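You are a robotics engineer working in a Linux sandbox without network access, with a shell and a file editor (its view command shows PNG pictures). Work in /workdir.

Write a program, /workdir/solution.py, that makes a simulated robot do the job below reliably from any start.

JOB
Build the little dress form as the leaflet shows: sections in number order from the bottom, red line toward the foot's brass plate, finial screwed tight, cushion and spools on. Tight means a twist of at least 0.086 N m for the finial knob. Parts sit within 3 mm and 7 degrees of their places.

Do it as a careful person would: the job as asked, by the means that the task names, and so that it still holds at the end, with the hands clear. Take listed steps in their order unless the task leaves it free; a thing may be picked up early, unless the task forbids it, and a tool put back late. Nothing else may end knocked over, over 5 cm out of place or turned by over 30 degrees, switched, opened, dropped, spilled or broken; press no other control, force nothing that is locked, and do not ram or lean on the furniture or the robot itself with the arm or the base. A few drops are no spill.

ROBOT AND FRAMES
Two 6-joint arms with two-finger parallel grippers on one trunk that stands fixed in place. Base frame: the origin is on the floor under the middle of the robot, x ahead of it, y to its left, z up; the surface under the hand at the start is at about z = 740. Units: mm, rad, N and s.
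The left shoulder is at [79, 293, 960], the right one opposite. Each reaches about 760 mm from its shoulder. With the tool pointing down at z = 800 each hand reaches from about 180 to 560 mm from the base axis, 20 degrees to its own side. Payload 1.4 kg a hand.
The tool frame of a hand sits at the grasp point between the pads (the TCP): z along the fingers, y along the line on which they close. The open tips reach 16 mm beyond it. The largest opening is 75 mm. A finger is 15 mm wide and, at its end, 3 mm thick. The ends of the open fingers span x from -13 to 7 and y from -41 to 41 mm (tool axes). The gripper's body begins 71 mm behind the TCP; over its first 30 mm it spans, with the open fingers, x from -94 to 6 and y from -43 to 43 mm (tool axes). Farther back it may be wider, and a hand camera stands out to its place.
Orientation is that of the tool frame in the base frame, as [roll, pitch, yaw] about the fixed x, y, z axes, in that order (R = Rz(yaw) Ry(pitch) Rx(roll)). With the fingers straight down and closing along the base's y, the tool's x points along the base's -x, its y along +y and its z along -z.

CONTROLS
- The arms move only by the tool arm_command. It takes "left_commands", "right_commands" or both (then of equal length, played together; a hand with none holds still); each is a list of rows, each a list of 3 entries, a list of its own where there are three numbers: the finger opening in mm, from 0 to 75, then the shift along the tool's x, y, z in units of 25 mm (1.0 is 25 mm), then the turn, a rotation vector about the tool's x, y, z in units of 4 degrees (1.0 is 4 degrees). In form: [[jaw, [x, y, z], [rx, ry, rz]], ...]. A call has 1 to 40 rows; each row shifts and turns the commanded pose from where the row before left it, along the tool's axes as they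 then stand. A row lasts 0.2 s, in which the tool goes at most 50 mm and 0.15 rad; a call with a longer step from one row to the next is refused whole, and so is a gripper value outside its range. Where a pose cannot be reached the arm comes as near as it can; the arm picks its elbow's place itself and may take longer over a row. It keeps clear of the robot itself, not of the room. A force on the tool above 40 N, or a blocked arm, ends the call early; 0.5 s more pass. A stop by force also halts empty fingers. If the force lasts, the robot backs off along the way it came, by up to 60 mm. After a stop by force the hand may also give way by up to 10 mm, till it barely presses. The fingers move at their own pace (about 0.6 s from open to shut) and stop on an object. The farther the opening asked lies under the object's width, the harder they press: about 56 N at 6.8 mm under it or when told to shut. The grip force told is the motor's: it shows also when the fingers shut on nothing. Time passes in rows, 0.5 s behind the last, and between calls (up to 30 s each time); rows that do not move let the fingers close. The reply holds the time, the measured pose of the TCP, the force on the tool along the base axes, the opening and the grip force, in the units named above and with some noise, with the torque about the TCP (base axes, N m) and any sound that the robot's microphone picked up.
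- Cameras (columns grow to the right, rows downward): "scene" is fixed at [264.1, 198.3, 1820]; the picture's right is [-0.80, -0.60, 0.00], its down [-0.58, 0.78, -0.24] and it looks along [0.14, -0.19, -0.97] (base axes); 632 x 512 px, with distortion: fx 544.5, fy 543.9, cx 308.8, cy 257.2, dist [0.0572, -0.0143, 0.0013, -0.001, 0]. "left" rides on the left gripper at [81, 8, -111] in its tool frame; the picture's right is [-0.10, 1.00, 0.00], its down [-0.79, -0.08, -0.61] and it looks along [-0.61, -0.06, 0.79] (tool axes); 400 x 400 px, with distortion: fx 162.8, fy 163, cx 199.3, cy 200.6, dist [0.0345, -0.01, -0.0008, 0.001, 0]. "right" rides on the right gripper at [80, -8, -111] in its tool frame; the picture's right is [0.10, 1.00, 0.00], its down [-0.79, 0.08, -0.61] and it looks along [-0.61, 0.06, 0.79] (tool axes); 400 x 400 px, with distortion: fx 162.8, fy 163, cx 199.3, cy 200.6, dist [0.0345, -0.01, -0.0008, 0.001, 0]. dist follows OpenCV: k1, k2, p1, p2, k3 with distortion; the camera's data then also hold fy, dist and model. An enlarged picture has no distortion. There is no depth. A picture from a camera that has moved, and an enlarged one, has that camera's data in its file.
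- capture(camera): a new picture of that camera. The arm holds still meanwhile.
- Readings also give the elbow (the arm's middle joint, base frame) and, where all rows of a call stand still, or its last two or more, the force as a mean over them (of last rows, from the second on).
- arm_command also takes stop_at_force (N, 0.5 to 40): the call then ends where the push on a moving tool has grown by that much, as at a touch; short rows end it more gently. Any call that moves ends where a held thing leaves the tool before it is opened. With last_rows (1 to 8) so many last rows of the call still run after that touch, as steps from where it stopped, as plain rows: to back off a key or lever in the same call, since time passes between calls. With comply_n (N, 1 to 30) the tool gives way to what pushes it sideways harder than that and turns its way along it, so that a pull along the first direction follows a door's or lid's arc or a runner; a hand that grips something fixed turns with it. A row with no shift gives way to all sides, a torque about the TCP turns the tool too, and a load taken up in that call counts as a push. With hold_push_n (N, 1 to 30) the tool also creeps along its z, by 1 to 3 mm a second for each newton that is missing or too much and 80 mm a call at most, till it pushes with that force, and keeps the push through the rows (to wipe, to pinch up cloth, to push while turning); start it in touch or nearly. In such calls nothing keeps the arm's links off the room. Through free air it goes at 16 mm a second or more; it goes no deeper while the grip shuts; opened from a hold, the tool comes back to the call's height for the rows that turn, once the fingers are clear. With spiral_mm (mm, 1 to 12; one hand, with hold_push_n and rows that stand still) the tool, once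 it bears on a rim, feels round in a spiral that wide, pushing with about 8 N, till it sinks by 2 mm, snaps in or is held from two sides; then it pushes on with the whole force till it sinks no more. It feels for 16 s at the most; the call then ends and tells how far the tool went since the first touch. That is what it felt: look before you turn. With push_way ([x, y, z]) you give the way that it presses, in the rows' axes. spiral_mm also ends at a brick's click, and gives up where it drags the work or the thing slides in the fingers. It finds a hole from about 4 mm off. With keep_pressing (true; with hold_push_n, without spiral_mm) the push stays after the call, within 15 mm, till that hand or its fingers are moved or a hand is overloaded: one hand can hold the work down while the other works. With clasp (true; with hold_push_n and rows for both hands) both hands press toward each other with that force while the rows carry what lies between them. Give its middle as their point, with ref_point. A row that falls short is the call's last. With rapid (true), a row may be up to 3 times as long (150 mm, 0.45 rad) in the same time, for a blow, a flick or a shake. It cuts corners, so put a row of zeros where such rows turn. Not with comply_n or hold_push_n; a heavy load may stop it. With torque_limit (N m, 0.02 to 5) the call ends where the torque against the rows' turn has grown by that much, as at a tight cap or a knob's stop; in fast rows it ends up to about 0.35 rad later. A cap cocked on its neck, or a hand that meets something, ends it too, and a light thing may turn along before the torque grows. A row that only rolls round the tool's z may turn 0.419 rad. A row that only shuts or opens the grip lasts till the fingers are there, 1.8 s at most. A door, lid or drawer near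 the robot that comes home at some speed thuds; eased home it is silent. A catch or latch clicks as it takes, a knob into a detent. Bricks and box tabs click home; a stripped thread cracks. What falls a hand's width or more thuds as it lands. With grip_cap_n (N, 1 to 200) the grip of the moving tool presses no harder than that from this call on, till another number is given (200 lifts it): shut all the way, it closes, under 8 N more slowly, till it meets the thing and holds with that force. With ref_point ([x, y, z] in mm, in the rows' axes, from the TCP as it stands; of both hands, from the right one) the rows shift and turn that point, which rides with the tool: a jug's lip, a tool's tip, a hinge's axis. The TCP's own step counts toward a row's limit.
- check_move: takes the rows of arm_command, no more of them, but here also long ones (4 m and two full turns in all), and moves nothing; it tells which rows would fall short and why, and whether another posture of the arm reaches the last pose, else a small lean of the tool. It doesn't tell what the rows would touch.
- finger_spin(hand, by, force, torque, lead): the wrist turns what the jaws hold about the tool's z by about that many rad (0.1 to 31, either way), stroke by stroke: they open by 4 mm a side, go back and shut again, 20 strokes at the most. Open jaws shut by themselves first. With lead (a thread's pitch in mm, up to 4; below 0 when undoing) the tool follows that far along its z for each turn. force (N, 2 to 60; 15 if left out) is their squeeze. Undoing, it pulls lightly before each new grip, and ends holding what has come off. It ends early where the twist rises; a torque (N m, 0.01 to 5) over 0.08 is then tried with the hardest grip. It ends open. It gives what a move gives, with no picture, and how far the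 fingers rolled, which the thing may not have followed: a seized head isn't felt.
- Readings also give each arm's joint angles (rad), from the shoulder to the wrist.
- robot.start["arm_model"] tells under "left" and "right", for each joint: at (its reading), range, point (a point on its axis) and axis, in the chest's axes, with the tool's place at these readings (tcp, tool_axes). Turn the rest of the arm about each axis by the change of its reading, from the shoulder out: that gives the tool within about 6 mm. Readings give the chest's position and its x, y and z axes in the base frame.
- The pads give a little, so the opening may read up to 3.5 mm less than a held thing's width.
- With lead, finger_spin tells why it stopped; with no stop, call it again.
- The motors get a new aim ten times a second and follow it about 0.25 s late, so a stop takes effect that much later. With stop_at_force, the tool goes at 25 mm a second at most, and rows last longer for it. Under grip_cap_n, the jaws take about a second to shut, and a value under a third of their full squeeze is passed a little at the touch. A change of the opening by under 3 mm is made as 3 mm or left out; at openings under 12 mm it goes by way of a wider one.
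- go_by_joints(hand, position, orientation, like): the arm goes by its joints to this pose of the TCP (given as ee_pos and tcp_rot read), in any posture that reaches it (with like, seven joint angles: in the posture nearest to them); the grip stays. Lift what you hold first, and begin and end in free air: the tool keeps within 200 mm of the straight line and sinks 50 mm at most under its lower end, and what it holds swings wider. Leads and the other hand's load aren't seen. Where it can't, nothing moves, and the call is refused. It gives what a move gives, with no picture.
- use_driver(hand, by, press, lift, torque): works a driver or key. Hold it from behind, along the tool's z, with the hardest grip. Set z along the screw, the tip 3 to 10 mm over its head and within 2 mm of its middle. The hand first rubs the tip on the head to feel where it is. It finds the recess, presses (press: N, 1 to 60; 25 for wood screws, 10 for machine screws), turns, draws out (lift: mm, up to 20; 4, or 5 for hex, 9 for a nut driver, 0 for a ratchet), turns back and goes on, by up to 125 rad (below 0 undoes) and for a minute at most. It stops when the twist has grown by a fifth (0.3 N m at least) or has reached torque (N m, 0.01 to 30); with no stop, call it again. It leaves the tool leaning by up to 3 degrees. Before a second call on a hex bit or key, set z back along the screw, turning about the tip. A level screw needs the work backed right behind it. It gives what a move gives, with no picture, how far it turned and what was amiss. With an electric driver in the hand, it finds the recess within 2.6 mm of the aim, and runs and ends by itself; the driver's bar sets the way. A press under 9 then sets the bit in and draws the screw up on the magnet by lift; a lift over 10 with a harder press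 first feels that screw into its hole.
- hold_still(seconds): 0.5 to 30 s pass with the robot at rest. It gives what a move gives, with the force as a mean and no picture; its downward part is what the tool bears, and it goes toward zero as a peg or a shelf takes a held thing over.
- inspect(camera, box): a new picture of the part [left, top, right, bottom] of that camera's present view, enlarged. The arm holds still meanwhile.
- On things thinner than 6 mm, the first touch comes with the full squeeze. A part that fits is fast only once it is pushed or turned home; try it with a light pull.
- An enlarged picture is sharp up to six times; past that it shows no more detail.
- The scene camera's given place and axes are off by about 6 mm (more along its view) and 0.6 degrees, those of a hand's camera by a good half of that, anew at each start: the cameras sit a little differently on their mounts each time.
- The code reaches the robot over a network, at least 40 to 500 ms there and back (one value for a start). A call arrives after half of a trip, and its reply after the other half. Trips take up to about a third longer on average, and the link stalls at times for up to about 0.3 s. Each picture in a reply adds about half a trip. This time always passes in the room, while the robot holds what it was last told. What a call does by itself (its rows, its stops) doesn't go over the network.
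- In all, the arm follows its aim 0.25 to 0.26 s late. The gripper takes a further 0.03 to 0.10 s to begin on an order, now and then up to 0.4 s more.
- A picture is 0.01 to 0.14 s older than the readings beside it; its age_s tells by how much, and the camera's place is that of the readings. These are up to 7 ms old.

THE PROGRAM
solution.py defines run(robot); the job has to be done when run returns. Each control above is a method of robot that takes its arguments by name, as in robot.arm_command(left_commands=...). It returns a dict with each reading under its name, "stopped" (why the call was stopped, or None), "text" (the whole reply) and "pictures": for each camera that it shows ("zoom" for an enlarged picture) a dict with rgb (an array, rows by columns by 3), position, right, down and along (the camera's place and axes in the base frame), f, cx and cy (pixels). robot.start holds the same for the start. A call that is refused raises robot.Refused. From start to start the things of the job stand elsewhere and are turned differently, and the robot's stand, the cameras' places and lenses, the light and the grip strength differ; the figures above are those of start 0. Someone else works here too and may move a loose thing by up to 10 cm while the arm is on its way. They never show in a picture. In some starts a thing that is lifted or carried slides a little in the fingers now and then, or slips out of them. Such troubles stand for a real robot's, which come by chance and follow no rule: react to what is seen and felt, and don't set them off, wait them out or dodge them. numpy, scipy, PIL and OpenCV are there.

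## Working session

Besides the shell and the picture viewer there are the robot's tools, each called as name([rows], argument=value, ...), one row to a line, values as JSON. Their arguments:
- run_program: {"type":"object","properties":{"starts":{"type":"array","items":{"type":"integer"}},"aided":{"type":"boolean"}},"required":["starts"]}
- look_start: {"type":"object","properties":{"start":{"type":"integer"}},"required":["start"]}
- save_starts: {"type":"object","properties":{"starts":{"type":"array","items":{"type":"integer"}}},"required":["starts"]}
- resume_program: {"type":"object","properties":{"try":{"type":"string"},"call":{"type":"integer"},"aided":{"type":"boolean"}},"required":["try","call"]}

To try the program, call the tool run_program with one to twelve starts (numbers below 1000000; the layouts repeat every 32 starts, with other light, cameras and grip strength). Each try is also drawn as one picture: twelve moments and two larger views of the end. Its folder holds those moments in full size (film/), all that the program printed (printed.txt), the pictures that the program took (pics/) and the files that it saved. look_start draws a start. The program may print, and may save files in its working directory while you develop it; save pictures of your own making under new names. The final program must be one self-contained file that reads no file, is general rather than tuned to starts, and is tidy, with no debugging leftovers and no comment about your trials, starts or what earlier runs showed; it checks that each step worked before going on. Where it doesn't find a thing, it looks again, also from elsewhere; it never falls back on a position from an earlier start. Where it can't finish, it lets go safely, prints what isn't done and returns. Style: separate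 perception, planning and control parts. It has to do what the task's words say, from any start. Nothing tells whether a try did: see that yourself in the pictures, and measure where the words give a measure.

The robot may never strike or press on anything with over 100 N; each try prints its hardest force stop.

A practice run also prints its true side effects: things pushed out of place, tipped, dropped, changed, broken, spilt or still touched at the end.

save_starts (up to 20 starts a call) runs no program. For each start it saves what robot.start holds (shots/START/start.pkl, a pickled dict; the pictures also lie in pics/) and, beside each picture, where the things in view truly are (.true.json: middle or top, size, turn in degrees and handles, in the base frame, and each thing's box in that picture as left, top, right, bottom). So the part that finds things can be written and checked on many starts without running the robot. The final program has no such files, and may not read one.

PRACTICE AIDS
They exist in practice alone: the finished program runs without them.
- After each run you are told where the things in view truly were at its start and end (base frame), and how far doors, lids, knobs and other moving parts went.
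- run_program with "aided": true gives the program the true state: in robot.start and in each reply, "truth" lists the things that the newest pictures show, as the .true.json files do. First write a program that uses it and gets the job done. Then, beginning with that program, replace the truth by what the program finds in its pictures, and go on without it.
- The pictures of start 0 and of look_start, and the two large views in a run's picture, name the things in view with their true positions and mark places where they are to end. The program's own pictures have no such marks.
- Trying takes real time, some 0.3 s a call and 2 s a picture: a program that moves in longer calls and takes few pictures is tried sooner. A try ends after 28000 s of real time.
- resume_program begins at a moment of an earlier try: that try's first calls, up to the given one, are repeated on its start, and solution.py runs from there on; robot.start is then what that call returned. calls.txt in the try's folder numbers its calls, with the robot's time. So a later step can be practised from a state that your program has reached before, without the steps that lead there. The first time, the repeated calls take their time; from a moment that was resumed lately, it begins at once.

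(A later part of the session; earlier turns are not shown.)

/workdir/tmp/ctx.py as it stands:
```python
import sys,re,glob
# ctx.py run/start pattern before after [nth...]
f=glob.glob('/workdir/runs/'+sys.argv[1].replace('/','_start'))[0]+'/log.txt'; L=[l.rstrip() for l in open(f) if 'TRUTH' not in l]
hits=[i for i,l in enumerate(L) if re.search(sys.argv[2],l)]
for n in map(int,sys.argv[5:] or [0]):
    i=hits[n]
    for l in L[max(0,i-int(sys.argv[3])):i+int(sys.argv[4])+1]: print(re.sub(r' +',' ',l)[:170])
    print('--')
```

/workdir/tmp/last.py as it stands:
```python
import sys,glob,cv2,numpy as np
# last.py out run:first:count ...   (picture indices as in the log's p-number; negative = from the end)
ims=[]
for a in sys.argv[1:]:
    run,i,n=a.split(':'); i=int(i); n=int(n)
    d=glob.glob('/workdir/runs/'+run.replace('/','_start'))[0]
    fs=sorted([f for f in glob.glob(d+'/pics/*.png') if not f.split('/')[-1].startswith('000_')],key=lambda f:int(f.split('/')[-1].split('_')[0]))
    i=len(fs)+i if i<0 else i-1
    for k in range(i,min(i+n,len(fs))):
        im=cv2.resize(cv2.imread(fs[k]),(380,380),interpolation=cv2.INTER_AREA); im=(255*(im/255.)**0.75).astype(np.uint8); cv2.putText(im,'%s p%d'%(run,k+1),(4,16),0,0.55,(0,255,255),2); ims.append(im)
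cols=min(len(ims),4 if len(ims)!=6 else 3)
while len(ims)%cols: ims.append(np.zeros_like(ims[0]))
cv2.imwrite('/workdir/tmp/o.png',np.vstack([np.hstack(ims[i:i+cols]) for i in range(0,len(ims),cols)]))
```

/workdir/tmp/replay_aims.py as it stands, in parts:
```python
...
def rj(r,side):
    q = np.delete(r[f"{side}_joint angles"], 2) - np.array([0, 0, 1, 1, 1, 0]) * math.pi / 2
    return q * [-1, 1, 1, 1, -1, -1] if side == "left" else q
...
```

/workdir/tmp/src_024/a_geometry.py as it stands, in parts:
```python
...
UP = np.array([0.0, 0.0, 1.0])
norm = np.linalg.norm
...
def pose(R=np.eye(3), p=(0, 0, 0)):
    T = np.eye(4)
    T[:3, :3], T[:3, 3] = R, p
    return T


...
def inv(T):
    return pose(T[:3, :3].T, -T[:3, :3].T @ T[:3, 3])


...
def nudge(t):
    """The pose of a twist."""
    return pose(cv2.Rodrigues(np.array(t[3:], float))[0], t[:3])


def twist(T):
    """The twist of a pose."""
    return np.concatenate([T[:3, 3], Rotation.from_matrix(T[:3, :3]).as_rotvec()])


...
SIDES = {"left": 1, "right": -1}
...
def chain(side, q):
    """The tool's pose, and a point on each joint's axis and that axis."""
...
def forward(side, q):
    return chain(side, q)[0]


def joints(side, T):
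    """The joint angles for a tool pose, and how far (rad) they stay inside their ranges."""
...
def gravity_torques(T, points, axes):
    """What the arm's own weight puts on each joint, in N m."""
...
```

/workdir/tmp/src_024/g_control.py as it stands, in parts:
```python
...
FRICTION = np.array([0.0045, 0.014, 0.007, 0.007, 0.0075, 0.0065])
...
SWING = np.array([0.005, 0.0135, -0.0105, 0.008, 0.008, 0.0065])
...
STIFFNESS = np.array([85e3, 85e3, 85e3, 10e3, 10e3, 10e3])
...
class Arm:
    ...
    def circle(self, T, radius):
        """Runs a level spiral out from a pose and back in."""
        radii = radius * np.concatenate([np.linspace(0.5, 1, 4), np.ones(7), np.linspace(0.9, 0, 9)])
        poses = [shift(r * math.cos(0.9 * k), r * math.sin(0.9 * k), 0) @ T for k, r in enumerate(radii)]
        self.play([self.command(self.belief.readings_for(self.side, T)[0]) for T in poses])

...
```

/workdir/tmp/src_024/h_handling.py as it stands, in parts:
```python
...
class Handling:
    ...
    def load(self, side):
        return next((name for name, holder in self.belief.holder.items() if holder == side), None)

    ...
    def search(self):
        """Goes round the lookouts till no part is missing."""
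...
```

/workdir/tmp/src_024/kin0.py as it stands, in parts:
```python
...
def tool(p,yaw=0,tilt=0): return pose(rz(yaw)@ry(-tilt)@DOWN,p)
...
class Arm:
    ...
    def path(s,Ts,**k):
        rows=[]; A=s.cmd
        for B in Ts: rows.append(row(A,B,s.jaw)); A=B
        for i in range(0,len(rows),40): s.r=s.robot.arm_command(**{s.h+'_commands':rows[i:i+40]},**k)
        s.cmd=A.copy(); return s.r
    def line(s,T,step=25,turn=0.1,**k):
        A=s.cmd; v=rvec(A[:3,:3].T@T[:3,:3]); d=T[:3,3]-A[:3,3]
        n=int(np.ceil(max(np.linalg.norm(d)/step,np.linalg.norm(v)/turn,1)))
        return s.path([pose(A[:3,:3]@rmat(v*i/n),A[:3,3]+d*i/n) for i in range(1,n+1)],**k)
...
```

```bash
cd /workdir; python3 tmp/ctx.py 024/7 "won't go on" 75 3 0 | grep -v measure; python3 tmp/ctx.py 024/5 "won't go on" 75 3 0 | grep -v measure
```

```text
[c260 p130 t456] at [-0.8 -0. -3.3]
[c261 p130 t460] settle [-2.3 0.9 -8.3]
[c262 p130 t464] settle [0.3 1.6 3.2]
[c263 p130 t467] gripped blue spool gap 27.60 width 29.10 force [ 3. -1. 0.9] moved [-3.5 1.9 -3.5]
[c265 p131 t468] lifted blue spool gap 27.60 force [ 2. -0.9 -1.8] slid [-2.6 -0.2 -6.6 -0.1 -3.4 -0. ]
[c269 p133 t478] settle [-0.4 0.3 0.6]
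[c270 p133 t480] down [-1.2 1. -0.6] [ 0. -0.2 0.3]
[c273 p134 t483] ===== make_handy blue spool
[c273 p134 t483] plan blue spool True right 1.83 0.38
[c273 p134 t483] ===== add blue spool
[c273 p134 t483] plan blue spool True right 1.83 0.38
[c277 p136 t497] settle [1.7 0.6 2.1]
[c278 p136 t501] settle [-0.9 -0.1 0.9]
[c280 p137 t502] at [-2.3 0.4 -5.6]
[c281 p137 t507] settle [-1.3 0.5 -0.6]
[c282 p137 t510] gripped blue spool gap 28.30 width 28.99 force [ 1. 0. -0.2] moved [-2.7 -0.7 -0.1]
[c284 p138 t511] lifted blue spool gap 28.30 force [-2.3 0.7 -1. ] slid [-0. 0.1 0.4 0. 0.1 0. ]
[c289 p141 t523] align [-0.3 0.4 39.7 -0.1 0.2 -0. ]
[c290 p141 t525] down 30.40 [ 2.7 0.8 33.6] force [-0.4 -0.7 3.1]
[c290 p141 t525] CIRCLE 3.00
[c291 p141 t530] down 29.13 [ 4.3 1.6 34.8] force [ 0.1 -0.4 1. ]
[c291 p141 t530] CIRCLE 4.00
[c292 p141 t534] down 30.31 [ 4.9 1.8 34.5] force [-0.5 -0.4 0.3]
[c292 p141 t534] CIRCLE 5.00
[c293 p141 t539] down 30.01 [ 5.5 1.5 36. ] force [ 0.7 0.7 -0.1]
[c293 p141 t539] CIRCLE 6.00
[c295 p142 t543] seated [ 4.9 1. 36.7 -0. -0.7 -0. ]
[c298 p143 t550] align [ 1.8 -0.4 41. -0.1 0.2 0. ]
[c300 p144 t554] align [ 0.4 -1.7 40.7 -0. -0.1 -0. ]
[c302 p145 t558] align [-0.2 -0.5 41.1 -0.2 -0.1 0. ]
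[c303 p145 t560] down 30.40 [ 2.3 0. 33.9] force [-0.9 -1. 1.6]
[c303 p145 t560] CIRCLE 3.00
[c304 p145 t564] down 29.43 [ 4.1 0.3 34.9] force [-0.8 -0.4 0. ]
[c304 p145 t564] CIRCLE 4.00
[c305 p145 t569] down 30.42 [ 3.5 1.6 34.4] force [ 0.4 0.1 -0.2]
[c305 p145 t569] CIRCLE 5.00
[c306 p145 t574] down 29.91 [ 3.5 1. 34.8] force [-0.5 -0.1 0.6]
[c306 p145 t574] CIRCLE 6.00
[c308 p146 t578] seated [ 4. 4.5 35.9 0.4 -0.8 0. ]
[c311 p147 t584] align [ 1.1 -0.2 40.3 -0.1 -0.1 0. ]
[c312 p147 t586] down 30.40 [ 3.9 -0.4 34.2] force [-1.2 -2.7 1.7]
[c312 p147 t586] CIRCLE 3.00
[c313 p147 t590] down 29.74 [ 3.9 0.4 34.8] force [-0.4 0.1 1.1]
[c313 p147 t590] CIRCLE 4.00
[c314 p147 t595] down 30.33 [ 3.6 0.7 36. ] force [-1.8 -1.2 0.8]
[c314 p147 t595] CIRCLE 5.00
[c315 p147 t600] down 31.51 [ 4. 1.9 37. ] force [-0.4 0.1 1.3]
[c315 p147 t600] CIRCLE 6.00
[c317 p148 t604] seated [ 3.1 2.2 36.9 0.3 -0.6 0. ]
[c318 p148 t606] SETBACK the blue spool won't go on
--
[c270 p128 t528] down 14.29 [-0.9 -0. 14.5] force [-0.4 -0.4 0.2]
[c271 p128 t529] down 5.29 [-0. 0.1 5.1] force [0.1 0.7 0.7]
[c272 p128 t530] down -3.00 [ 0.1 0.1 -0.2] force [-0.8 0.2 6.8]
[c273 p129 t530] seated [ 0.1 0.3 0.4 -0.3 0.5 0. ]
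[c276 p130 t534] left [ 0. 0.3 0.7 -0.1 0.5 -0. ]
[c276 p130 t534] ===== add pole
[c276 p130 t534] plan pole True left 1.13 0.38
[c281 p132 t548] settle [-0.8 1.2 -0.6]
[c283 p133 t549] at [-0.9 0.5 -1.2]
[c284 p133 t551] gripped pole gap 10.90 width 11.40 force [0.2 0.2 0.3] moved [-0.3 0.6 -0.9]
[c286 p134 t552] lifted pole gap 10.90 force [ 0.3 -0.3 -0.3] slid [ 1. 1. 0.7 0.5 -0.2 0.1]
[c291 p137 t564] align [ 0.2 -1.7 23.6 -0.1 0.2 -0.3]
[c293 p138 t569] align [ 0.7 -1.3 24.3 -0.2 -0.2 -0.4]
[c295 p139 t573] align [-0.6 0.1 22.2 0. 0.2 0.2]
[c296 p139 t575] down 14.00 [ 0.6 3.2 16.7] force [-1.4 1.4 0.8]
[c297 p139 t577] down 9.00 [ 0.7 1.8 16.1] force [1. 1. 5.7]
[c297 p139 t577] CIRCLE 3.00
[c298 p139 t581] down 11.63 [ 0.9 2.1 16.2] force [0.1 1.1 1. ]
[c298 p139 t581] CIRCLE 4.00
[c299 p139 t586] down 11.71 [ 1.6 1.3 16.8] force [-0.8 0.1 0.9]
[c299 p139 t586] CIRCLE 5.00
[c300 p139 t591] down 12.29 [ 0.7 2. 16.4] force [-0.2 -1.1 1.9]
[c300 p139 t591] CIRCLE 6.00
[c302 p140 t595] seated [ 0.7 0.4 15.9 0.2 0.2 0.5]
[c305 p141 t602] align [-1.3 0.7 24.9 0. 0.1 0.2]
[c307 p142 t606] align [ 0.9 -0.5 24.7 -0. -0.2 -0. ]
[c308 p142 t608] down 14.00 [ 1.7 1.5 16.3] force [-0.1 -0.1 2.3]
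[c309 p142 t609] down 9.00 [ 2.1 1.4 16.1] force [0.1 0.7 5.5]
[c309 p142 t609] CIRCLE 3.00
[c310 p142 t614] down 11.64 [ 1.4 0.7 15.8] force [-0.8 1.1 1.2]
[c310 p142 t614] CIRCLE 4.00
[c311 p142 t618] down 11.28 [ 1. 1.2 15.7] force [-0.2 0.4 1. ]
[c311 p142 t618] CIRCLE 5.00
[c312 p142 t623] down 11.25 [ 0.7 1.8 15.9] force [0.3 0.3 0.8]
[c312 p142 t623] CIRCLE 6.00
[c314 p143 t628] seated [ 0.9 0.5 15.7 0.4 0.1 0.4]
[c317 p144 t634] align [ 0.6 -0.5 24.5 0. -0.2 -0.2]
[c318 p144 t636] down 14.00 [ 1.6 0.2 16.1] force [0.2 0.2 1.9]
[c319 p144 t637] down 9.00 [ 1. 1.7 16.1] force [0.4 0. 5. ]
[c319 p144 t637] CIRCLE 3.00
[c320 p144 t642] down 11.62 [ 0.9 0.4 15.5] force [0.4 0.7 1. ]
[c320 p144 t642] CIRCLE 4.00
[c321 p144 t647] down 10.97 [ 1.1 0.5 15.5] force [-1.5 -0.1 0.2]
[c321 p144 t647] CIRCLE 5.00
[c322 p144 t651] down 11.01 [ 1.3 0.2 15.5] force [-0.5 0.8 0.4]
[c322 p144 t651] CIRCLE 6.00
[c324 p145 t656] seated [ 0.4 -0.2 14.7 0.2 -0.1 0.1]
[c325 p145 t658] SETBACK the pole won't go on
--
```

```bash
cd /workdir; python3 tmp/last.py 024/5:139:8; for s in 2 3 4 6 7 8 10 11 13; do echo == $s; awk '/===== add pole/{f=1} /===== add hem/{f=0} f' runs/024_start$s/log.txt | grep -E "align|down|seated|left \[" | cut -d']' -f2- | sed 's/  */ /g' | cut -c1-60 | head -12 | tr '\n' '|'; echo; done
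```

```text
== 2
 align [ 0.3 0.7 24.2 0.1 -0. 0. ] | down 14.00 [ 0.8 0.7 16.5] force [-0.4 0.6 2.3] | down 9.00 [ 2.1 0. 16.5] force [-1.6 1.2 5.5] | down 11.97 [ 2. -0.6 15.9] force [-0.3 0.5 1.8] | down 11.43 [ 2. 0.4 16.8] force [-0.5 0.6 3.2] | down 12.30 [ 2.1 -1.1 16. ] force [ 0. -0.4 2. ] | seated [ 1. 0.4 15.8 0. -0.1 0.5] | align [-1. -1.7 24.7 -0.1 -0.1 -0.2] | align [-0.4 0.6 22.9 0.1 0.1 0.1] | down 14.00 [ 0. 1.1 16.3] force [0. 0.9 2.8] | down 9.00 [ 0.2 0.9 16.1] force [0.2 1.7 3.8] | down 11.58 [ 1.7 1.2 16.7] force [-0.4 1.1 2.2] |
== 3
 align [ 0.1 0.6 23.2 0.3 0. -0.2] | down 14.00 [ 0.4 -0.6 15.6] force [-0.1 0.4 0. ] | down 9.00 [ 1.2 0.1 15.6] force [-1.4 0.5 4.2] | down 11.14 [ 0.4 -0.6 15.6] force [-0.3 0.5 0.4] | down 11.14 [ 1.5 -0.2 15.9] force [0.2 1.1 0.8] | down 11.39 [ 0.5 -0.6 15.8] force [0.8 0.3 0.5] | seated [-0.2 0. 12. -0. 0.3 -0.1] | left [-0.2 -0. -0.2 -0.7 0.1 -0.8] |
== 4
 align [-0.9 -1.2 24.4 -0.1 0.1 -0.8] | align [-0.5 -0.9 23.1 0.2 0.1 -0.7] | down 14.00 [ 0.3 -1.3 16.7] force [-1.4 1.1 1.9] | down 9.00 [-0.8 -1.9 16.1] force [ 0.2 -0.1 5. ] | down 11.63 [ 1.6 -0.7 16.8] force [ 0.3 -0.5 1.1] | down 12.33 [ 1.4 -1.8 16.9] force [0.6 0.5 0.8] | down 12.40 [ 1. -1.5 16.8] force [-0.7 0.7 0.8] | seated [ 1.1 -1.4 16.6 -0.2 -0.3 0.2] | align [ 0.8 0.5 24. -0.1 -0.1 -0.2] | down 14.00 [ 0.4 0.3 15.8] force [-1. 1.2 0.5] | down 9.00 [ 0.9 0.1 15.4] force [-0.3 0.8 4.2] | down 10.92 [ 0.7 -0.2 16.2] force [ 0. -0.1 0.3] |
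== 6
 align [ 0.6 -2.2 23.7 0. -0.2 -0.5] | align [ 0.3 0.7 23.9 0.1 -0. -0.4] | down 14.00 [-0.7 1.4 15.8] force [-0.8 0.2 0.4] | down 9.00 [ 0.6 1. 15.9] force [-0.2 1.1 2.7] | down 11.42 [ 0.2 0.9 16. ] force [-0.7 0.6 1.3] | down 11.47 [ 0.5 0.1 13.2] force [0.3 0.6 0. ] | down 6.47 [-0.4 -0.6 6.7] force [ 0.1 -0.3 -0.6] | down -2.53 [ 0.3 -0.4 0.3] force [-0.2 0.6 4.2] | seated [-0.1 -0.2 -0.1 0.1 -0.1 -0.1] | left [ 0. -0.2 -0.2 -0.2 -0.7 -0.2] |
== 7
 align [-3.6 -1.4 24. 0.3 0.3 -0.5] | align [-0.7 -2. 22.4 0.1 -0. -0.4] | align [ 1.3 0.4 25.4 0.2 -0. -0.4] | align [ 0.3 -0.8 23.2 0. 0.1 -0.2] | down 14.00 [-0.2 1.2 16.1] force [-0.4 -0.8 3.1] | down 9.00 [ 1.3 0.5 16.1] force [ 1. -0.3 3.9] | down 11.62 [ 0.1 0.7 15.8] force [-1. 0.5 0.5] | down 11.29 [-0.2 0.5 13.7] force [-0.3 -0.4 0. ] | down 6.29 [-1.6 1.7 7. ] force [1.1 0. 1.3] | down -2.71 [ 0.2 -0.2 -0.4] force [0.5 0. 5.4] | seated [ 0.4 -0.3 -0. 0.4 0. -0.2] | left [ 0.6 -0.4 -0.2 0.3 -0.5 0.2] |
== 8
 align [-2.1 -1.7 22. -0.2 0.3 -0.1] | align [-0. 0.5 23.9 0. 0.1 -0.1] | down 14.00 [ 0.9 1.8 16.8] force [-0.9 -0.5 1.6] | down 9.00 [ 0.7 1.5 16.4] force [-0.1 1.1 3.4] | down 11.87 [ 2.1 0.8 16.8] force [ 0.4 -0.2 2.1] | down 12.31 [ 1.8 1.8 17.2] force [-0.8 0.5 -0.8] | down 12.72 [ 1.7 0.8 16.7] force [-0.6 -0.7 0.7] | seated [ 1.3 0.9 16.1 -0.1 -0.3 0.1] | align [-0.1 0.1 24.1 -0.1 0.3 -0.2] | down 14.00 [ 2.4 2.9 17.6] force [ 0.2 -0.7 3.7] | down 13.05 [ 3. 2.8 17.8] force [-0.4 1.1 0.6] | down 13.32 [ 2.8 4.9 18.3] force [-0.7 1.2 1.6] |
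== 10
 align [ 0.4 0.5 22. 0. 0. 0.5] | down 14.00 [ 1.9 1.6 15.4] force [-0.4 -1.2 0.9] | down 9.00 [ 0.9 -0.7 15.6] force [-0.8 -1.9 3.2] | down 11.08 [ 0.2 0.5 12. ] force [-0.1 0.7 -0.4] | down 2.08 [0. 0.4 1.2] force [-0.4 -0.3 0.6] | down -3.00 [ 0.4 0.5 -0.2] force [-2.3 -1.9 2.6] | seated [ 0.3 -0. -0.3 -0.1 -0.2 0.4] | left [ 0.1 -0.1 -0.2 0.1 -0.7 -0.4] |
== 11
 align [-3. -1.8 21.9 0.1 0.2 0.6] | align [-0.2 -1. 23.9 0.1 -0. 0.1] | down 14.00 [ 0.4 0.1 15.5] force [-0.1 -0.2 0. ] | down 9.00 [-1.2 1.3 14.7] force [0.7 0.1 4.1] | down 10.16 [ 0.1 1.2 11.8] force [-0.7 0.3 0.2] | down 1.16 [-1.7 2.4 2.3] force [0.8 1.7 0.4] | down -3.00 [-0.4 1.3 -1. ] force [ 0.2 -0.5 3.3] | seated [ 0.2 0.2 -0.3 0.3 0.2 0.1] | left [ 0.2 -2. -0.2 -0.4 0.2 -0.9] |
== 13
 align [ 2.5 -1.9 24.8 -0.3 -0.3 0.1] | align [-2.1 0.7 23.8 0.1 0. 0.1] | align [ 1.5 -0.7 24.8 -0.3 -0. -0.1] | align [-2. 0.5 22.6 0.3 0.3 -0.1] | down 14.00 [ 0.3 -1.7 17.4] force [0. 0.6 1.9] | down 12.89 [ 1. -0.1 16.6] force [-0.5 1.1 -0.8] | down 12.09 [-0.3 -1.2 16.2] force [ 0.5 -0.1 0.4] | down 11.69 [-0.4 -1.3 16.3] force [0.1 0.7 0.6] | seated [ 0.5 -0.9 17.1 -0.1 -0. -0.3] | align [-1.2 0.3 24.7 -0. 0.2 0.2] | align [ 0.5 -0.1 24.4 -0.1 -0.1 -0.2] | down 14.00 [ 1.1 -0.7 17.6] force [-0.5 -0.2 2. ] |
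```

View /workdir/tmp/o.png

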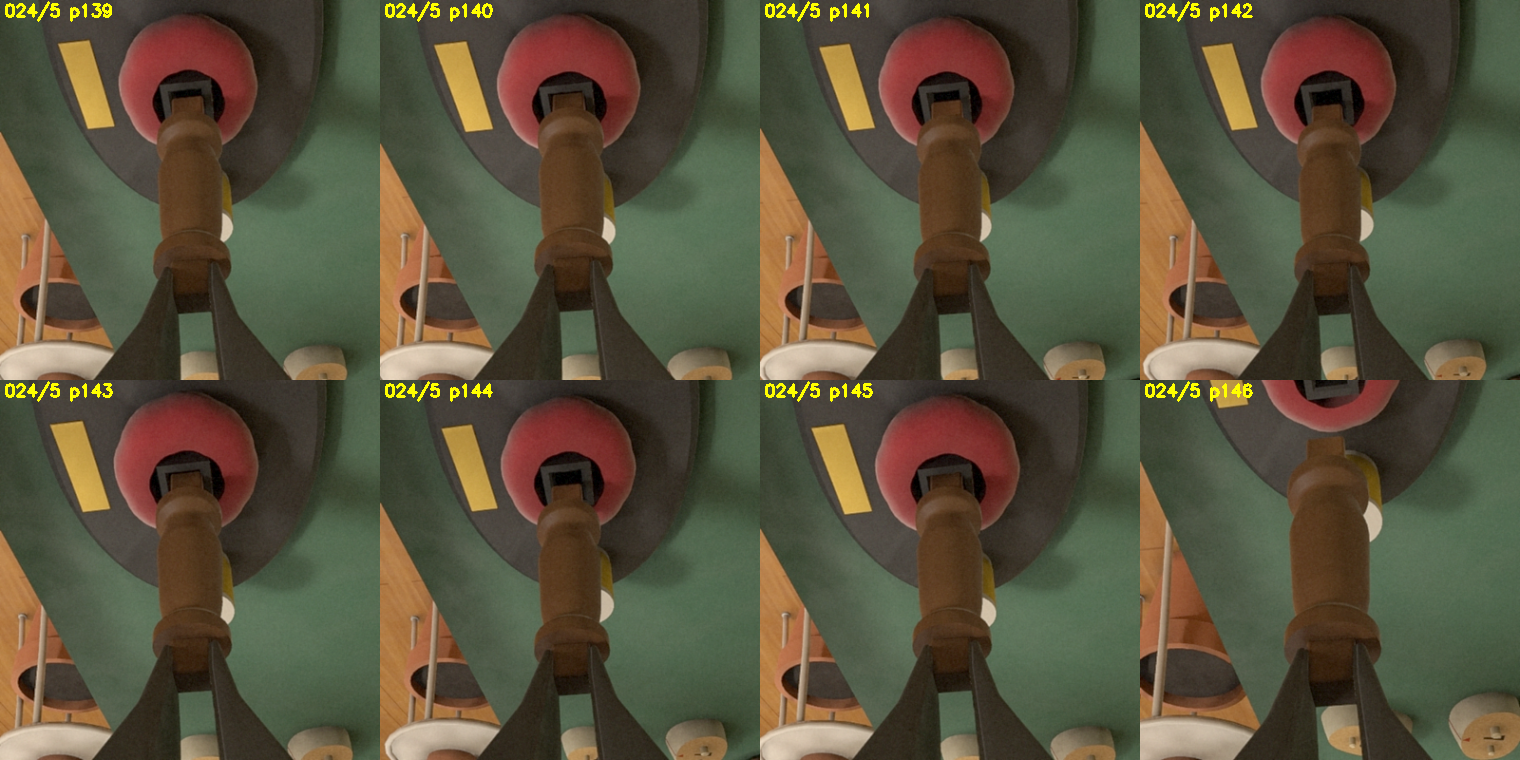

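```bash
cd /workdir; cat > tmp/stats.py <<'E'
import sys,re,glob,collections
run=sys.argv[1]
C=collections.defaultdict(list)
for d in sorted(glob.glob('/workdir/runs/%s_start*'%run),key=lambda d:int(d.split('start')[1])):
    part=None; cnt={}
    for l in open(d+'/log.txt'):
        m=re.search(r'===== (\w+) (.*?) *$',l)
        if m: part=m.group(2) if m.group(1)=='add' else None; 
        if part:
            c=cnt.setdefault(part,[0,0,0])
            if '] CIRCLE' in l or '] STUCK' in l: c[0]+=1
            if '] seated' in l: c[1]+=1
            if '] align' in l: c[2]+=1
    for p,c in cnt.items(): C[p].append('%d/%d/%d'%tuple(c))
for p,v in C.items(): print('%-13s'%p,' '.join('%-7s'%x for x in v))
E
python3 tmp/stats.py 024; cat tmp/replay_aims.py | head -40
```

```text
blue spool    0/1/2   8/2/8   2/1/4   0/1/3   0/1/3   0/1/1   14/4/9  15/4/13 4/1/3   4/1/3   3/1/3   16/4/5 
cushion       0/0/0   0/1/4   3/1/2   0/1/3   0/1/4   0/1/2   0/1/3   0/1/4   0/1/2   0/1/2   0/1/3   0/1/3  
yellow spool  0/1/4   2/1/4   2/1/2   7/2/8   0/1/1   12/4/10 1/1/2   0/1/1   0/1/2   1/1/3   0/1/3  
pole          8/3/4   4/1/1   7/2/3   14/4/10 2/1/2   2/1/4   17/5/12 0/0/0   1/1/1   1/1/2   12/3/7 
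hem board     0/1/4   0/1/4   0/1/2   0/1/1   0/2/4   0/1/3   0/1/4   0/1/4   0/1/2   0/1/2  
section 1     0/1/1   0/1/2   0/1/2   1/1/3   0/1/1   0/1/4   0/1/2  
section 2     0/1/1   0/1/3   0/1/3   0/1/4   0/1/2   2/1/4   0/1/1  
section 3     0/1/1   0/1/3   0/1/2   0/1/3   1/1/1   1/1/2   0/1/2  
section 4     0/1/3   1/1/4   0/1/1   1/1/2   0/1/2   0/1/3   0/1/2  
section 5     0/1/1   0/0/0   0/1/2   0/1/3   0/1/2   1/1/4   0/1/2  
section 6     0/1/2   0/1/3   0/1/4   0/1/2   0/1/3   0/1/1  
section 7     0/1/2   0/1/1   0/1/2   0/1/1   0/1/1   0/1/2  
shoulder      0/1/1   0/1/2   0/1/3   0/1/1   1/1/2   0/1/2  
neck          0/1/1   0/1/1   0/1/3   0/1/2   0/1/2   0/1/1  
finial        0/1/2   0/1/2   0/1/3   0/1/3   0/1/2   0/1/2  
import sys,pickle,numpy as np
sys.path.insert(0,'src')
from a_geometry import *
def rj(r,side):
    q = np.delete(r[f"{side}_joint angles"], 2) - np.array([0, 0, 1, 1, 1, 0]) * math.pi / 2
    return q * [-1, 1, 1, 1, -1, -1] if side == "left" else q
def series(f):
    L=pickle.load(open(f,'rb')); C={}; out=[]
    for i,(n,k,r) in enumerate(L):
        if n=='go_by_joints':
            s=k['hand']; C[s]=pose(Rotation.from_euler('xyz',k['orientation']).as_matrix(),k['position'])
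            out.append((i,s,joints(s,C[s])[0],rj(r,s),0,r))
        if n=='arm_command':
            for s in SIDES:
                if s+'_commands' in k and s in C:
                    for row in k[s+'_commands']: C[s]=C[s]@nudge(np.r_[np.array(row[1])*25,np.array(row[2])*math.radians(4)])
                    out.append((i,s,joints(s,C[s])[0],rj(r,s),len(k[s+'_commands']),r))
    return out
if __name__=='__main__':
    np.set_printoptions(precision=0,suppress=True,linewidth=200,formatter={'float':'{:5.0f}'.format})
    last={}
    for i,s,a,q,n,r in series(sys.argv[1]):
        if s in last and i>=int(sys.argv[2]) and i<=int(sys.argv[3]): print(i,s[0],'%2d'%n,'daim',(a-last[s][0])*1e3,'dq',(q-last[s][1])*1e3,'lag',(a-q)*1e3)
        last[s]=(a,q)
```

```bash
cd /workdir; cat > tmp/lagstats.py <<'E'
import sys,pickle,glob,numpy as np
sys.path.insert(0,'src'); sys.path.insert(0,'tmp')
from a_geometry import *
from replay_aims import rj
def series(f):
    L=pickle.load(open(f,'rb')); C={}; out=[]; lastq={}
    for i,(n,k,r) in enumerate(L):
        if n=='go_by_joints':
            s=k['hand']; C[s]=pose(Rotation.from_euler('xyz',k['orientation']).as_matrix(),k['position']); lastq[s]=rj(r,s)
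        if n=='arm_command':
            for s in SIDES:
                if s+'_commands' in k and s in C:
                    A=[joints(s,C[s])[0]]
                    for row in k[s+'_commands']:
                        C[s]=C[s]@nudge(np.r_[np.array(row[1])*25,np.array(row[2])*math.radians(4)]); A.append(joints(s,C[s])[0])
                    q=rj(r,s)
                    if r['stopped']: C.pop(s); continue
                    out.append(dict(i=i,s=s,A=np.array(A),q=q,q0=lastq[s],gap=r[s+'_finger_gap'],gf=r[s+'_grasp_force'],F=r[s+'_force'],tau=gravity_torques(*chain(s,q)),T=forward(s,q)))
                    lastq[s]=q
    return out
if __name__=='__main__':
    D={}
    for d in sorted(glob.glob('/workdir/runs/%s_start*'%sys.argv[1])):
        D[d.split('start')[1]]=series(d+'/log.pkl')
    pickle.dump(D,open('/workdir/tmp/lags.pkl','wb'))
E
python3 tmp/lagstats.py 024
cat > tmp/lagplot.py <<'E'
import pickle,numpy as np,cv2
D=pickle.load(open('/workdir/tmp/lags.pkl','rb'))
W,H=500,330
img=np.full((2*H,3*W,3),255,np.uint8)
def pt(j,x,y,c,xr):
    u=int((j%3)*W+(x-xr[0])/(xr[1]-xr[0])*(W-10)+5); v=int((j//3)*H+H/2-y*H/80)
    if (j//3)*H<v<(j//3+1)*H: cv2.circle(img,(u,v),1,c,-1)
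R=[(150,750),(0,20),(0,14),(-1.5,1.5),(-1.5,1.5),(-2,2)]
for j in range(6):
    for y in range(-30,31,10): cv2.line(img,((j%3)*W,int((j//3)*H+H/2-y*H/80)),((j%3+1)*W-10,int((j//3)*H+H/2-y*H/80)),(200,200,200) if y else (0,0,0),1)
for st,S in D.items():
    for e in S:
        A=e['A']; d=np.diff(A,axis=0); lag=(A[-1]-e['q'])*1e3
        ease=len(A)>=18 and (np.sign(d[-3,1])*np.sign(d[-5,1])<0) and abs(d[-2]).max()<1e-6 and abs(d[-4]).max()<1e-6 and abs(d[-3,1])>0.01
        if e['gf']>1 and abs(e['F'][2])>3: continue
        for j in range(6):
            x=[np.hypot(e['T'][0,3]-60,abs(e['T'][1,3]-(300 if e['s']=='left' else -300))),e['tau'][1],e['tau'][2],e['tau'][3],e['tau'][4],e['q'][5]][j]
            if j in(1,2): x=abs(x)
            if ease: pt(j,x,lag[j],(0,160,0),R[j])
            elif len(A)>3:
                m=np.flatnonzero(abs(d[:,j])>1e-4)
                if len(m)>2 and abs(e['q'][j]-e['q0'][j])>0.01 and (np.sign(d[m[-3:],j])==np.sign(d[m[-1],j])).all():
                    pt(j,x,lag[j],(0,0,255) if d[m[-1],j]>0 else (255,0,0),R[j])
cv2.imwrite('/workdir/tmp/o.png',img)
E
python3 tmp/lagplot.py
```

```text
(no output)
```

View /workdir/tmp/o.png

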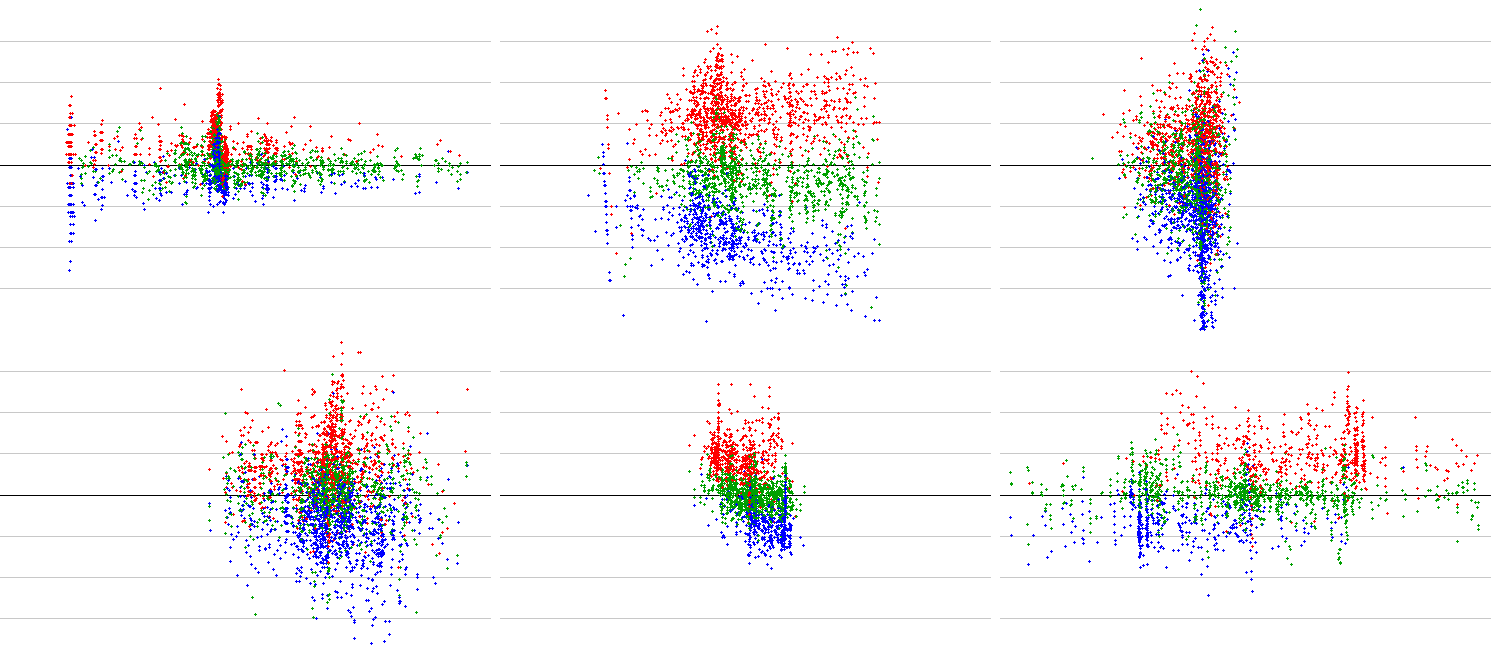

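```bash
cd /workdir; cat > tmp/lagplot2.py <<'E'
import pickle,numpy as np,cv2,sys
sys.path.insert(0,'src')
from a_geometry import *
D=pickle.load(open('/workdir/tmp/lags.pkl','rb'))
sts=sys.argv[1:]
W,H=1500,130
img=np.full((len(sts)*3*H,W,3),255,np.uint8)
for n,st in enumerate(sts):
    for r in range(3):
        for y in (-10,0,10): cv2.line(img,(0,int((n*3+r)*H+H/2-y*H/30)),(W,int((n*3+r)*H+H/2-y*H/30)),(200,200,200) if y else (0,0,0),1)
        cv2.putText(img,'%s %s'%(st,'xyz'[r]),(2,(n*3+r)*H+15),0,0.5,(0,0,0),1)
    for e in D[st]:
        A=e['A']; d=np.diff(A,axis=0)
        ease=len(A)>=18 and (np.sign(d[-3,1])*np.sign(d[-5,1])<0) and abs(d[-2]).max()<1e-6 and abs(d[-4]).max()<1e-6 and abs(d[-3,1])>0.01
        lag=(forward(e['s'],A[-1])-e['T'])[:3,3]
        for r in range(3):
            c=((0,0,255) if e['s']=='left' else (255,0,0)) if ease else ((200,200,255) if e['s']=='left' else (255,210,210))
            cv2.circle(img,(int(e['i']*1.35),int((n*3+r)*H+H/2-np.clip(lag[r],-14,14)*H/30)),2 if ease else 1,c,-1)
cv2.imwrite('/workdir/tmp/o.png',img)
E
python3 tmp/lagplot2.py 7 8 2
```

```text
(no output)
```

View /workdir/tmp/o.png

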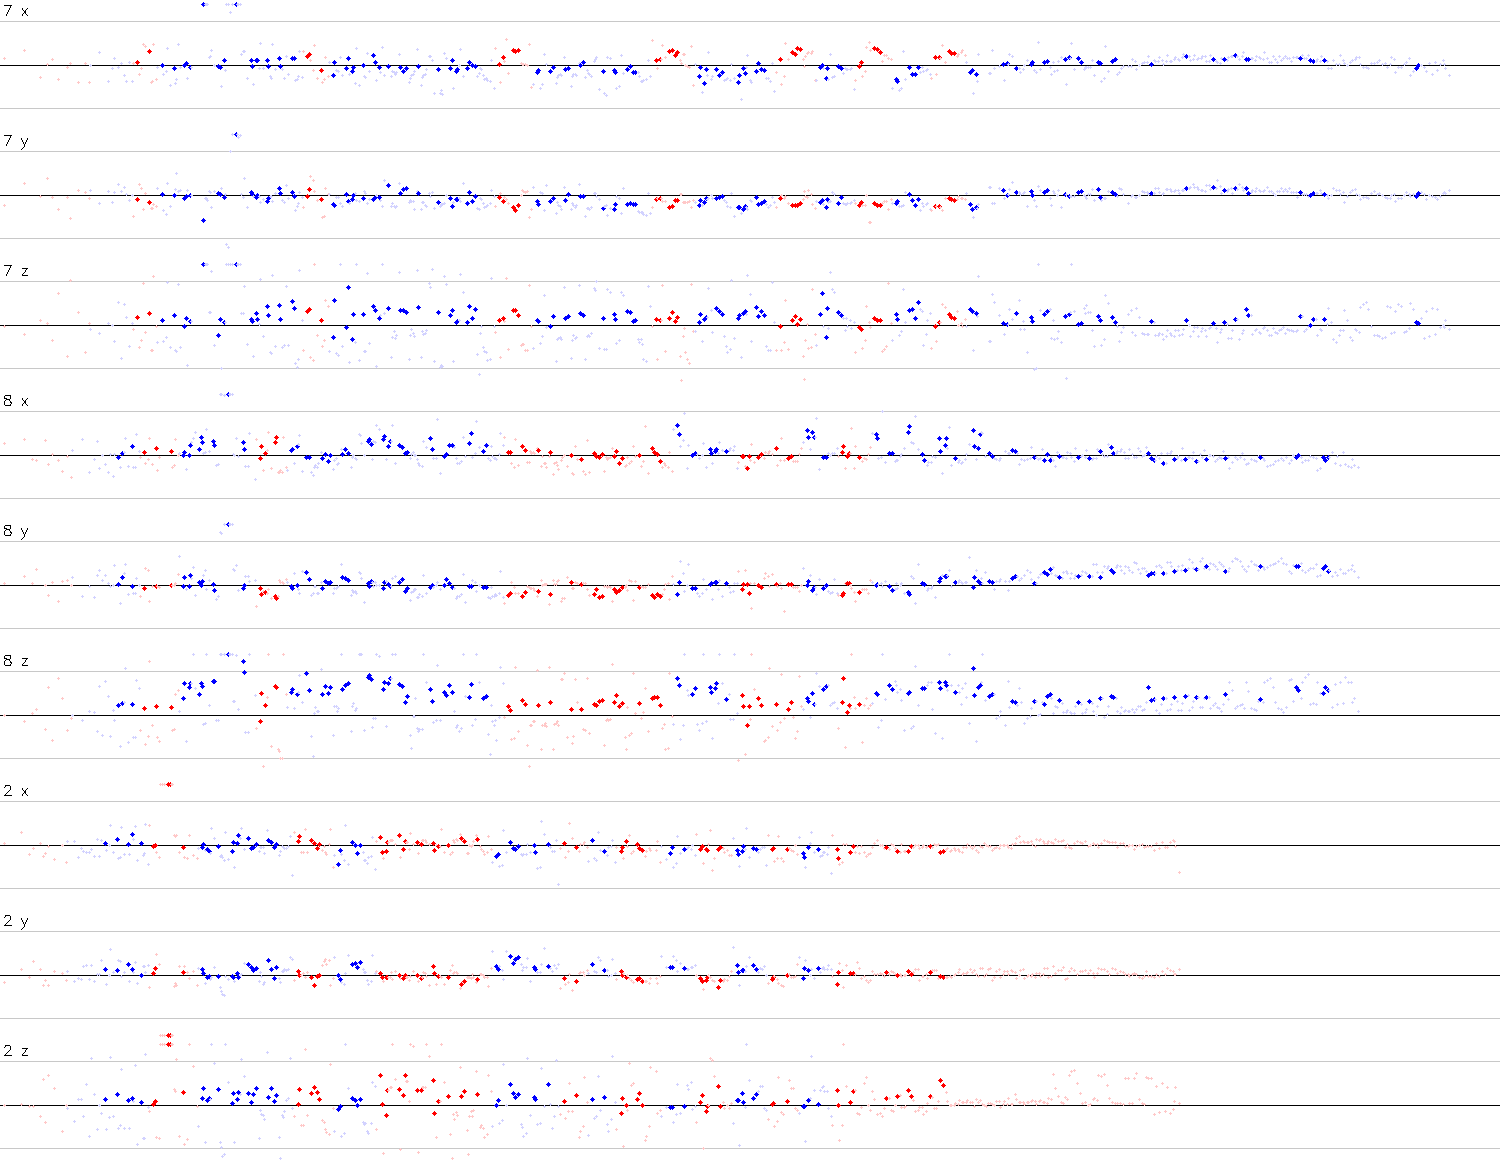

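```bash
cd /workdir; cat > tmp/drift.py <<'E'
import sys,pickle,glob,numpy as np
sys.path.insert(0,'src'); sys.path.insert(0,'tmp')
from a_geometry import *
from replay_aims import rj
np.set_printoptions(precision=1,suppress=True,linewidth=200)
Ls=[pickle.load(open('/workdir/runs/024_start%d/log.pkl'%s,'rb')) for s in (2,4,5,6,7,8)]
def test(step):
    out=[]
    for L in Ls:
        C={}
        for i,(n,k,r) in enumerate(L):
            if n=='go_by_joints':
                s=k['hand']; C[s]=pose(Rotation.from_euler('xyz',k['orientation']).as_matrix(),k['position'])
            if n=='arm_command':
                for s in SIDES:
                    if s+'_commands' in k and s in C:
                        rows=k[s+'_commands']
                        for row in rows: C[s]=step(C[s],np.array(row[1]),np.array(row[2]))
                        if r['stopped']: C.pop(s); continue
                        z=[abs(np.array(w[1:])).max()<1e-9 for w in rows]
                        if len(z)>=17 and z[-2] and z[-4] and z[-6] and not z[-3] and r[s+'_force'][2]>-3:
                            T=forward(s,rj(r,s)); out.append(np.r_[(C[s]-T)[:3,3],twist(inv(T)@C[s])[3:]*1e3])
    out=np.array(out); return len(out),np.median(out,0),1.48*np.median(abs(out-np.median(out,0)),0)
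R=math.radians(4)
print('plain',test(lambda C,a,b:C@nudge(np.r_[a*25,b*R])))
for d in (2,3,4): print('round',d,test(lambda C,a,b:C@nudge(np.r_[a.round(d)*25,b.round(d)*R])))
E
python3 tmp/drift.py; python3 - <<'E'
import pickle
L=pickle.load(open('/workdir/runs/024_start8/log.pkl','rb'))
print(L[300][0],L[300][2]['text'][:1500]); print(L[301][0],L[301][2]['text'][:1500])
E
```

```text
plain (704, array([ 0.5,  0.1,  2.1,  0.2, -4.3, -0.2]), array([1.6, 1.4, 1.8, 3.8, 4.1, 3.7]))
round 2 (704, array([ 2.7, -0.1,  2.7,  2.9, -5.9,  1.9]), array([3.7, 2.9, 3.5, 8.9, 8.3, 9. ]))
round 3 (704, array([ 0.7,  0.1,  2. ,  0.1, -3.9, -0.3]), array([1.5, 1.5, 1.8, 3.8, 4.3, 3.8]))
round 4 (704, array([ 0.5,  0.1,  2.2,  0.2, -4.2, -0.2]), array([1.6, 1.4, 1.7, 3.8, 4.1, 3.7]))
arm_command time: 638.4
left_ee_pos: [250.5, 431.0, 1005.2]
left_tcp_rot: [3.141, 0.222, -2.533]
left_force: [0.7, -0.1, -0.3]
left_torque: [0.01, 0.01, -0.01]
left_finger_gap: 71.1
left_grasp_force: 0.1
left_joint angles: [-0.602, -0.188, 0.0, 1.88, 1.227, 1.573, 0.007]
left_elbow: [36.0, 283.0, 1219.1]
right_ee_pos: [340.5, 68.2, 824.7]
right_tcp_rot: [3.096, 0.394, -2.147]
right_force: [0.4, 1.3, -0.3]
right_torque: [0.0, -0.01, -0.01]
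right_finger_gap: 28.2
right_grasp_force: 15.0
right_joint angles: [0.899, 0.665, 0.0, 1.574, 0.515, 1.489, -0.089]
right_elbow: [174.0, -157.1, 1168.0]
right joints allow a turn about the tool's z of: [2.094, -1.92]
chest position: [0.1, -0.2, 960.0]
chest axes: [[1.0, 0.0, 0.0], [0.0, 1.0, 0.0], [0.0, 0.0, 1.0]]
stops so far: 1, the hardest at 40 N
inspect 3.08 times; it has an f, cx and cy of its own
```

```bash
cd /workdir; cat > tmp/compl.py <<'E'
import sys,pickle,numpy as np
sys.path.insert(0,'src')
from g_control import *
np.set_printoptions(precision=2,suppress=True,linewidth=200)
for side,pos,az,tilt,down in (('right',(340,68,790),0.98,0.38,10),('left',(345,0,862),-1.57,0.38,95),('left',(345,0,1000),-1.57,0.6,10),('right',(600,-300,760),0,0.8,10)):
    T=tool(pos,az,tilt); q,m=joints(side,T); T,P,A=chain(side,q)
    tip=T[:3,3]-UP*down
    J=np.cross(A,tip-P).T
    C=J@np.diag(1/STIFFNESS)@J.T
    print(side,pos,'q',q,'\nC',C,'\nfriction mm',J*FRICTION,'\nswing',J@SWING, 'rot per N',(A.T@(J[2]/STIFFNESS))*57)
E
python3 tmp/compl.py; python3 - <<'E'
import pickle,sys,numpy as np
sys.path.insert(0,'/workdir/src')
from g_control import *
np.set_printoptions(precision=1,suppress=True,linewidth=200)
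D=pickle.load(open('/workdir/tmp/lags.pkl','rb'))
# stiffness from calls with a notable force reading
X=[[] for _ in range(6)]
for st,S in D.items():
    for e in S:
        F=np.array(e['F'])
        if np.linalg.norm(F)>4 and np.linalg.norm(F)<25:
            T,P,A=chain(e['s'],e['q']); tau=np.cross(A,T[:3,3]-P)@F; lag=e['A'][-1]-e['q']
            for j in range(6): X[j].append((tau[j],lag[j]))
for j in range(6):
    x=np.array(X[j]); print(j,len(x),'K',-(x[:,0]@x[:,0])/(x[:,0]@x[:,1]), 'corr',np.corrcoef(x.T)[0,1])
E
```

```text
right (340, 68, 790) q [ 0.92  0.73  0.04 -1.15 -0.02 -0.06] 
C [[6.76 1.19 2.  ]
 [1.19 7.34 2.65]
 [2.   2.65 3.37]] 
friction mm [[-1.66 -1.53 -1.6  -1.06  1.05 -0.26]
 [ 1.26 -2.   -2.09 -1.39 -0.8   0.17]
 [ 0.   -6.19 -1.86 -0.34 -0.01  0.  ]] 
swing [-1.27  0.35 -3.57] rot per N [ 0.6  -0.45  0.  ]
left (345, 0, 862) q [-0.78  0.49  0.12 -0.88  0.27  0.76] 
C [[12.21 -2.58  2.17]
 [-2.58 11.12 -2.65]
 [ 2.17 -2.65  2.82]] 
friction mm [[ 1.35 -1.93 -2.13 -1.69 -1.39  0.52]
 [ 1.28  1.89  2.09  1.65 -1.37  0.  ]
 [-0.   -5.51 -1.89 -0.24  0.11 -0.  ]] 
swing [-0.05  0.54 -2.64] rot per N [-0.51 -0.4  -0.02]
left (345, 0, 1000) q [-0.7   0.28 -0.1  -0.59  0.44  0.77] 
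C [[ 6.56 -0.63  1.26]
 [-0.63  5.06 -1.98]
 [ 1.26 -1.98  3.62]] 
friction mm [[ 1.35  0.32 -1.19 -1.28 -0.94  0.32]
 [ 1.28 -0.27  1.02  1.09 -0.9   0.  ]
 [-0.   -5.48 -2.23 -0.47  0.3   0.  ]] 
swing [ 1.46 -0.08 -2.15] rot per N [-0.72 -0.52 -0.09]
right (600, -300, 760) q [ 0.    0.85  0.17 -1.81  0.   -0.  ] 
C [[6.63 0.   5.71]
 [0.   6.69 0.  ]
 [5.71 0.   6.41]] 
friction mm [[-0.   -2.94 -2.7  -1.46  0.    0.  ]
 [ 2.43  0.    0.    0.   -1.3   0.33]
 [ 0.   -7.28 -2.26 -0.99  0.    0.  ]] 
swing [-0.46  1.65 -4.77] rot per N [ 0.   -1.37  0.  ]
0 254 K 326963.159888477 corr -0.2490713268870993
1 254 K 75714.27367340366 corr -0.8922945791790677
2 254 K 81122.41368699919 corr -0.7843049426420369
3 254 K 94225.53133725068 corr 0.09400750123491693
4 254 K 18875.125920813156 corr -0.5961525991334093
5 254 K 36357.98989662193 corr -0.3939231444716999
```

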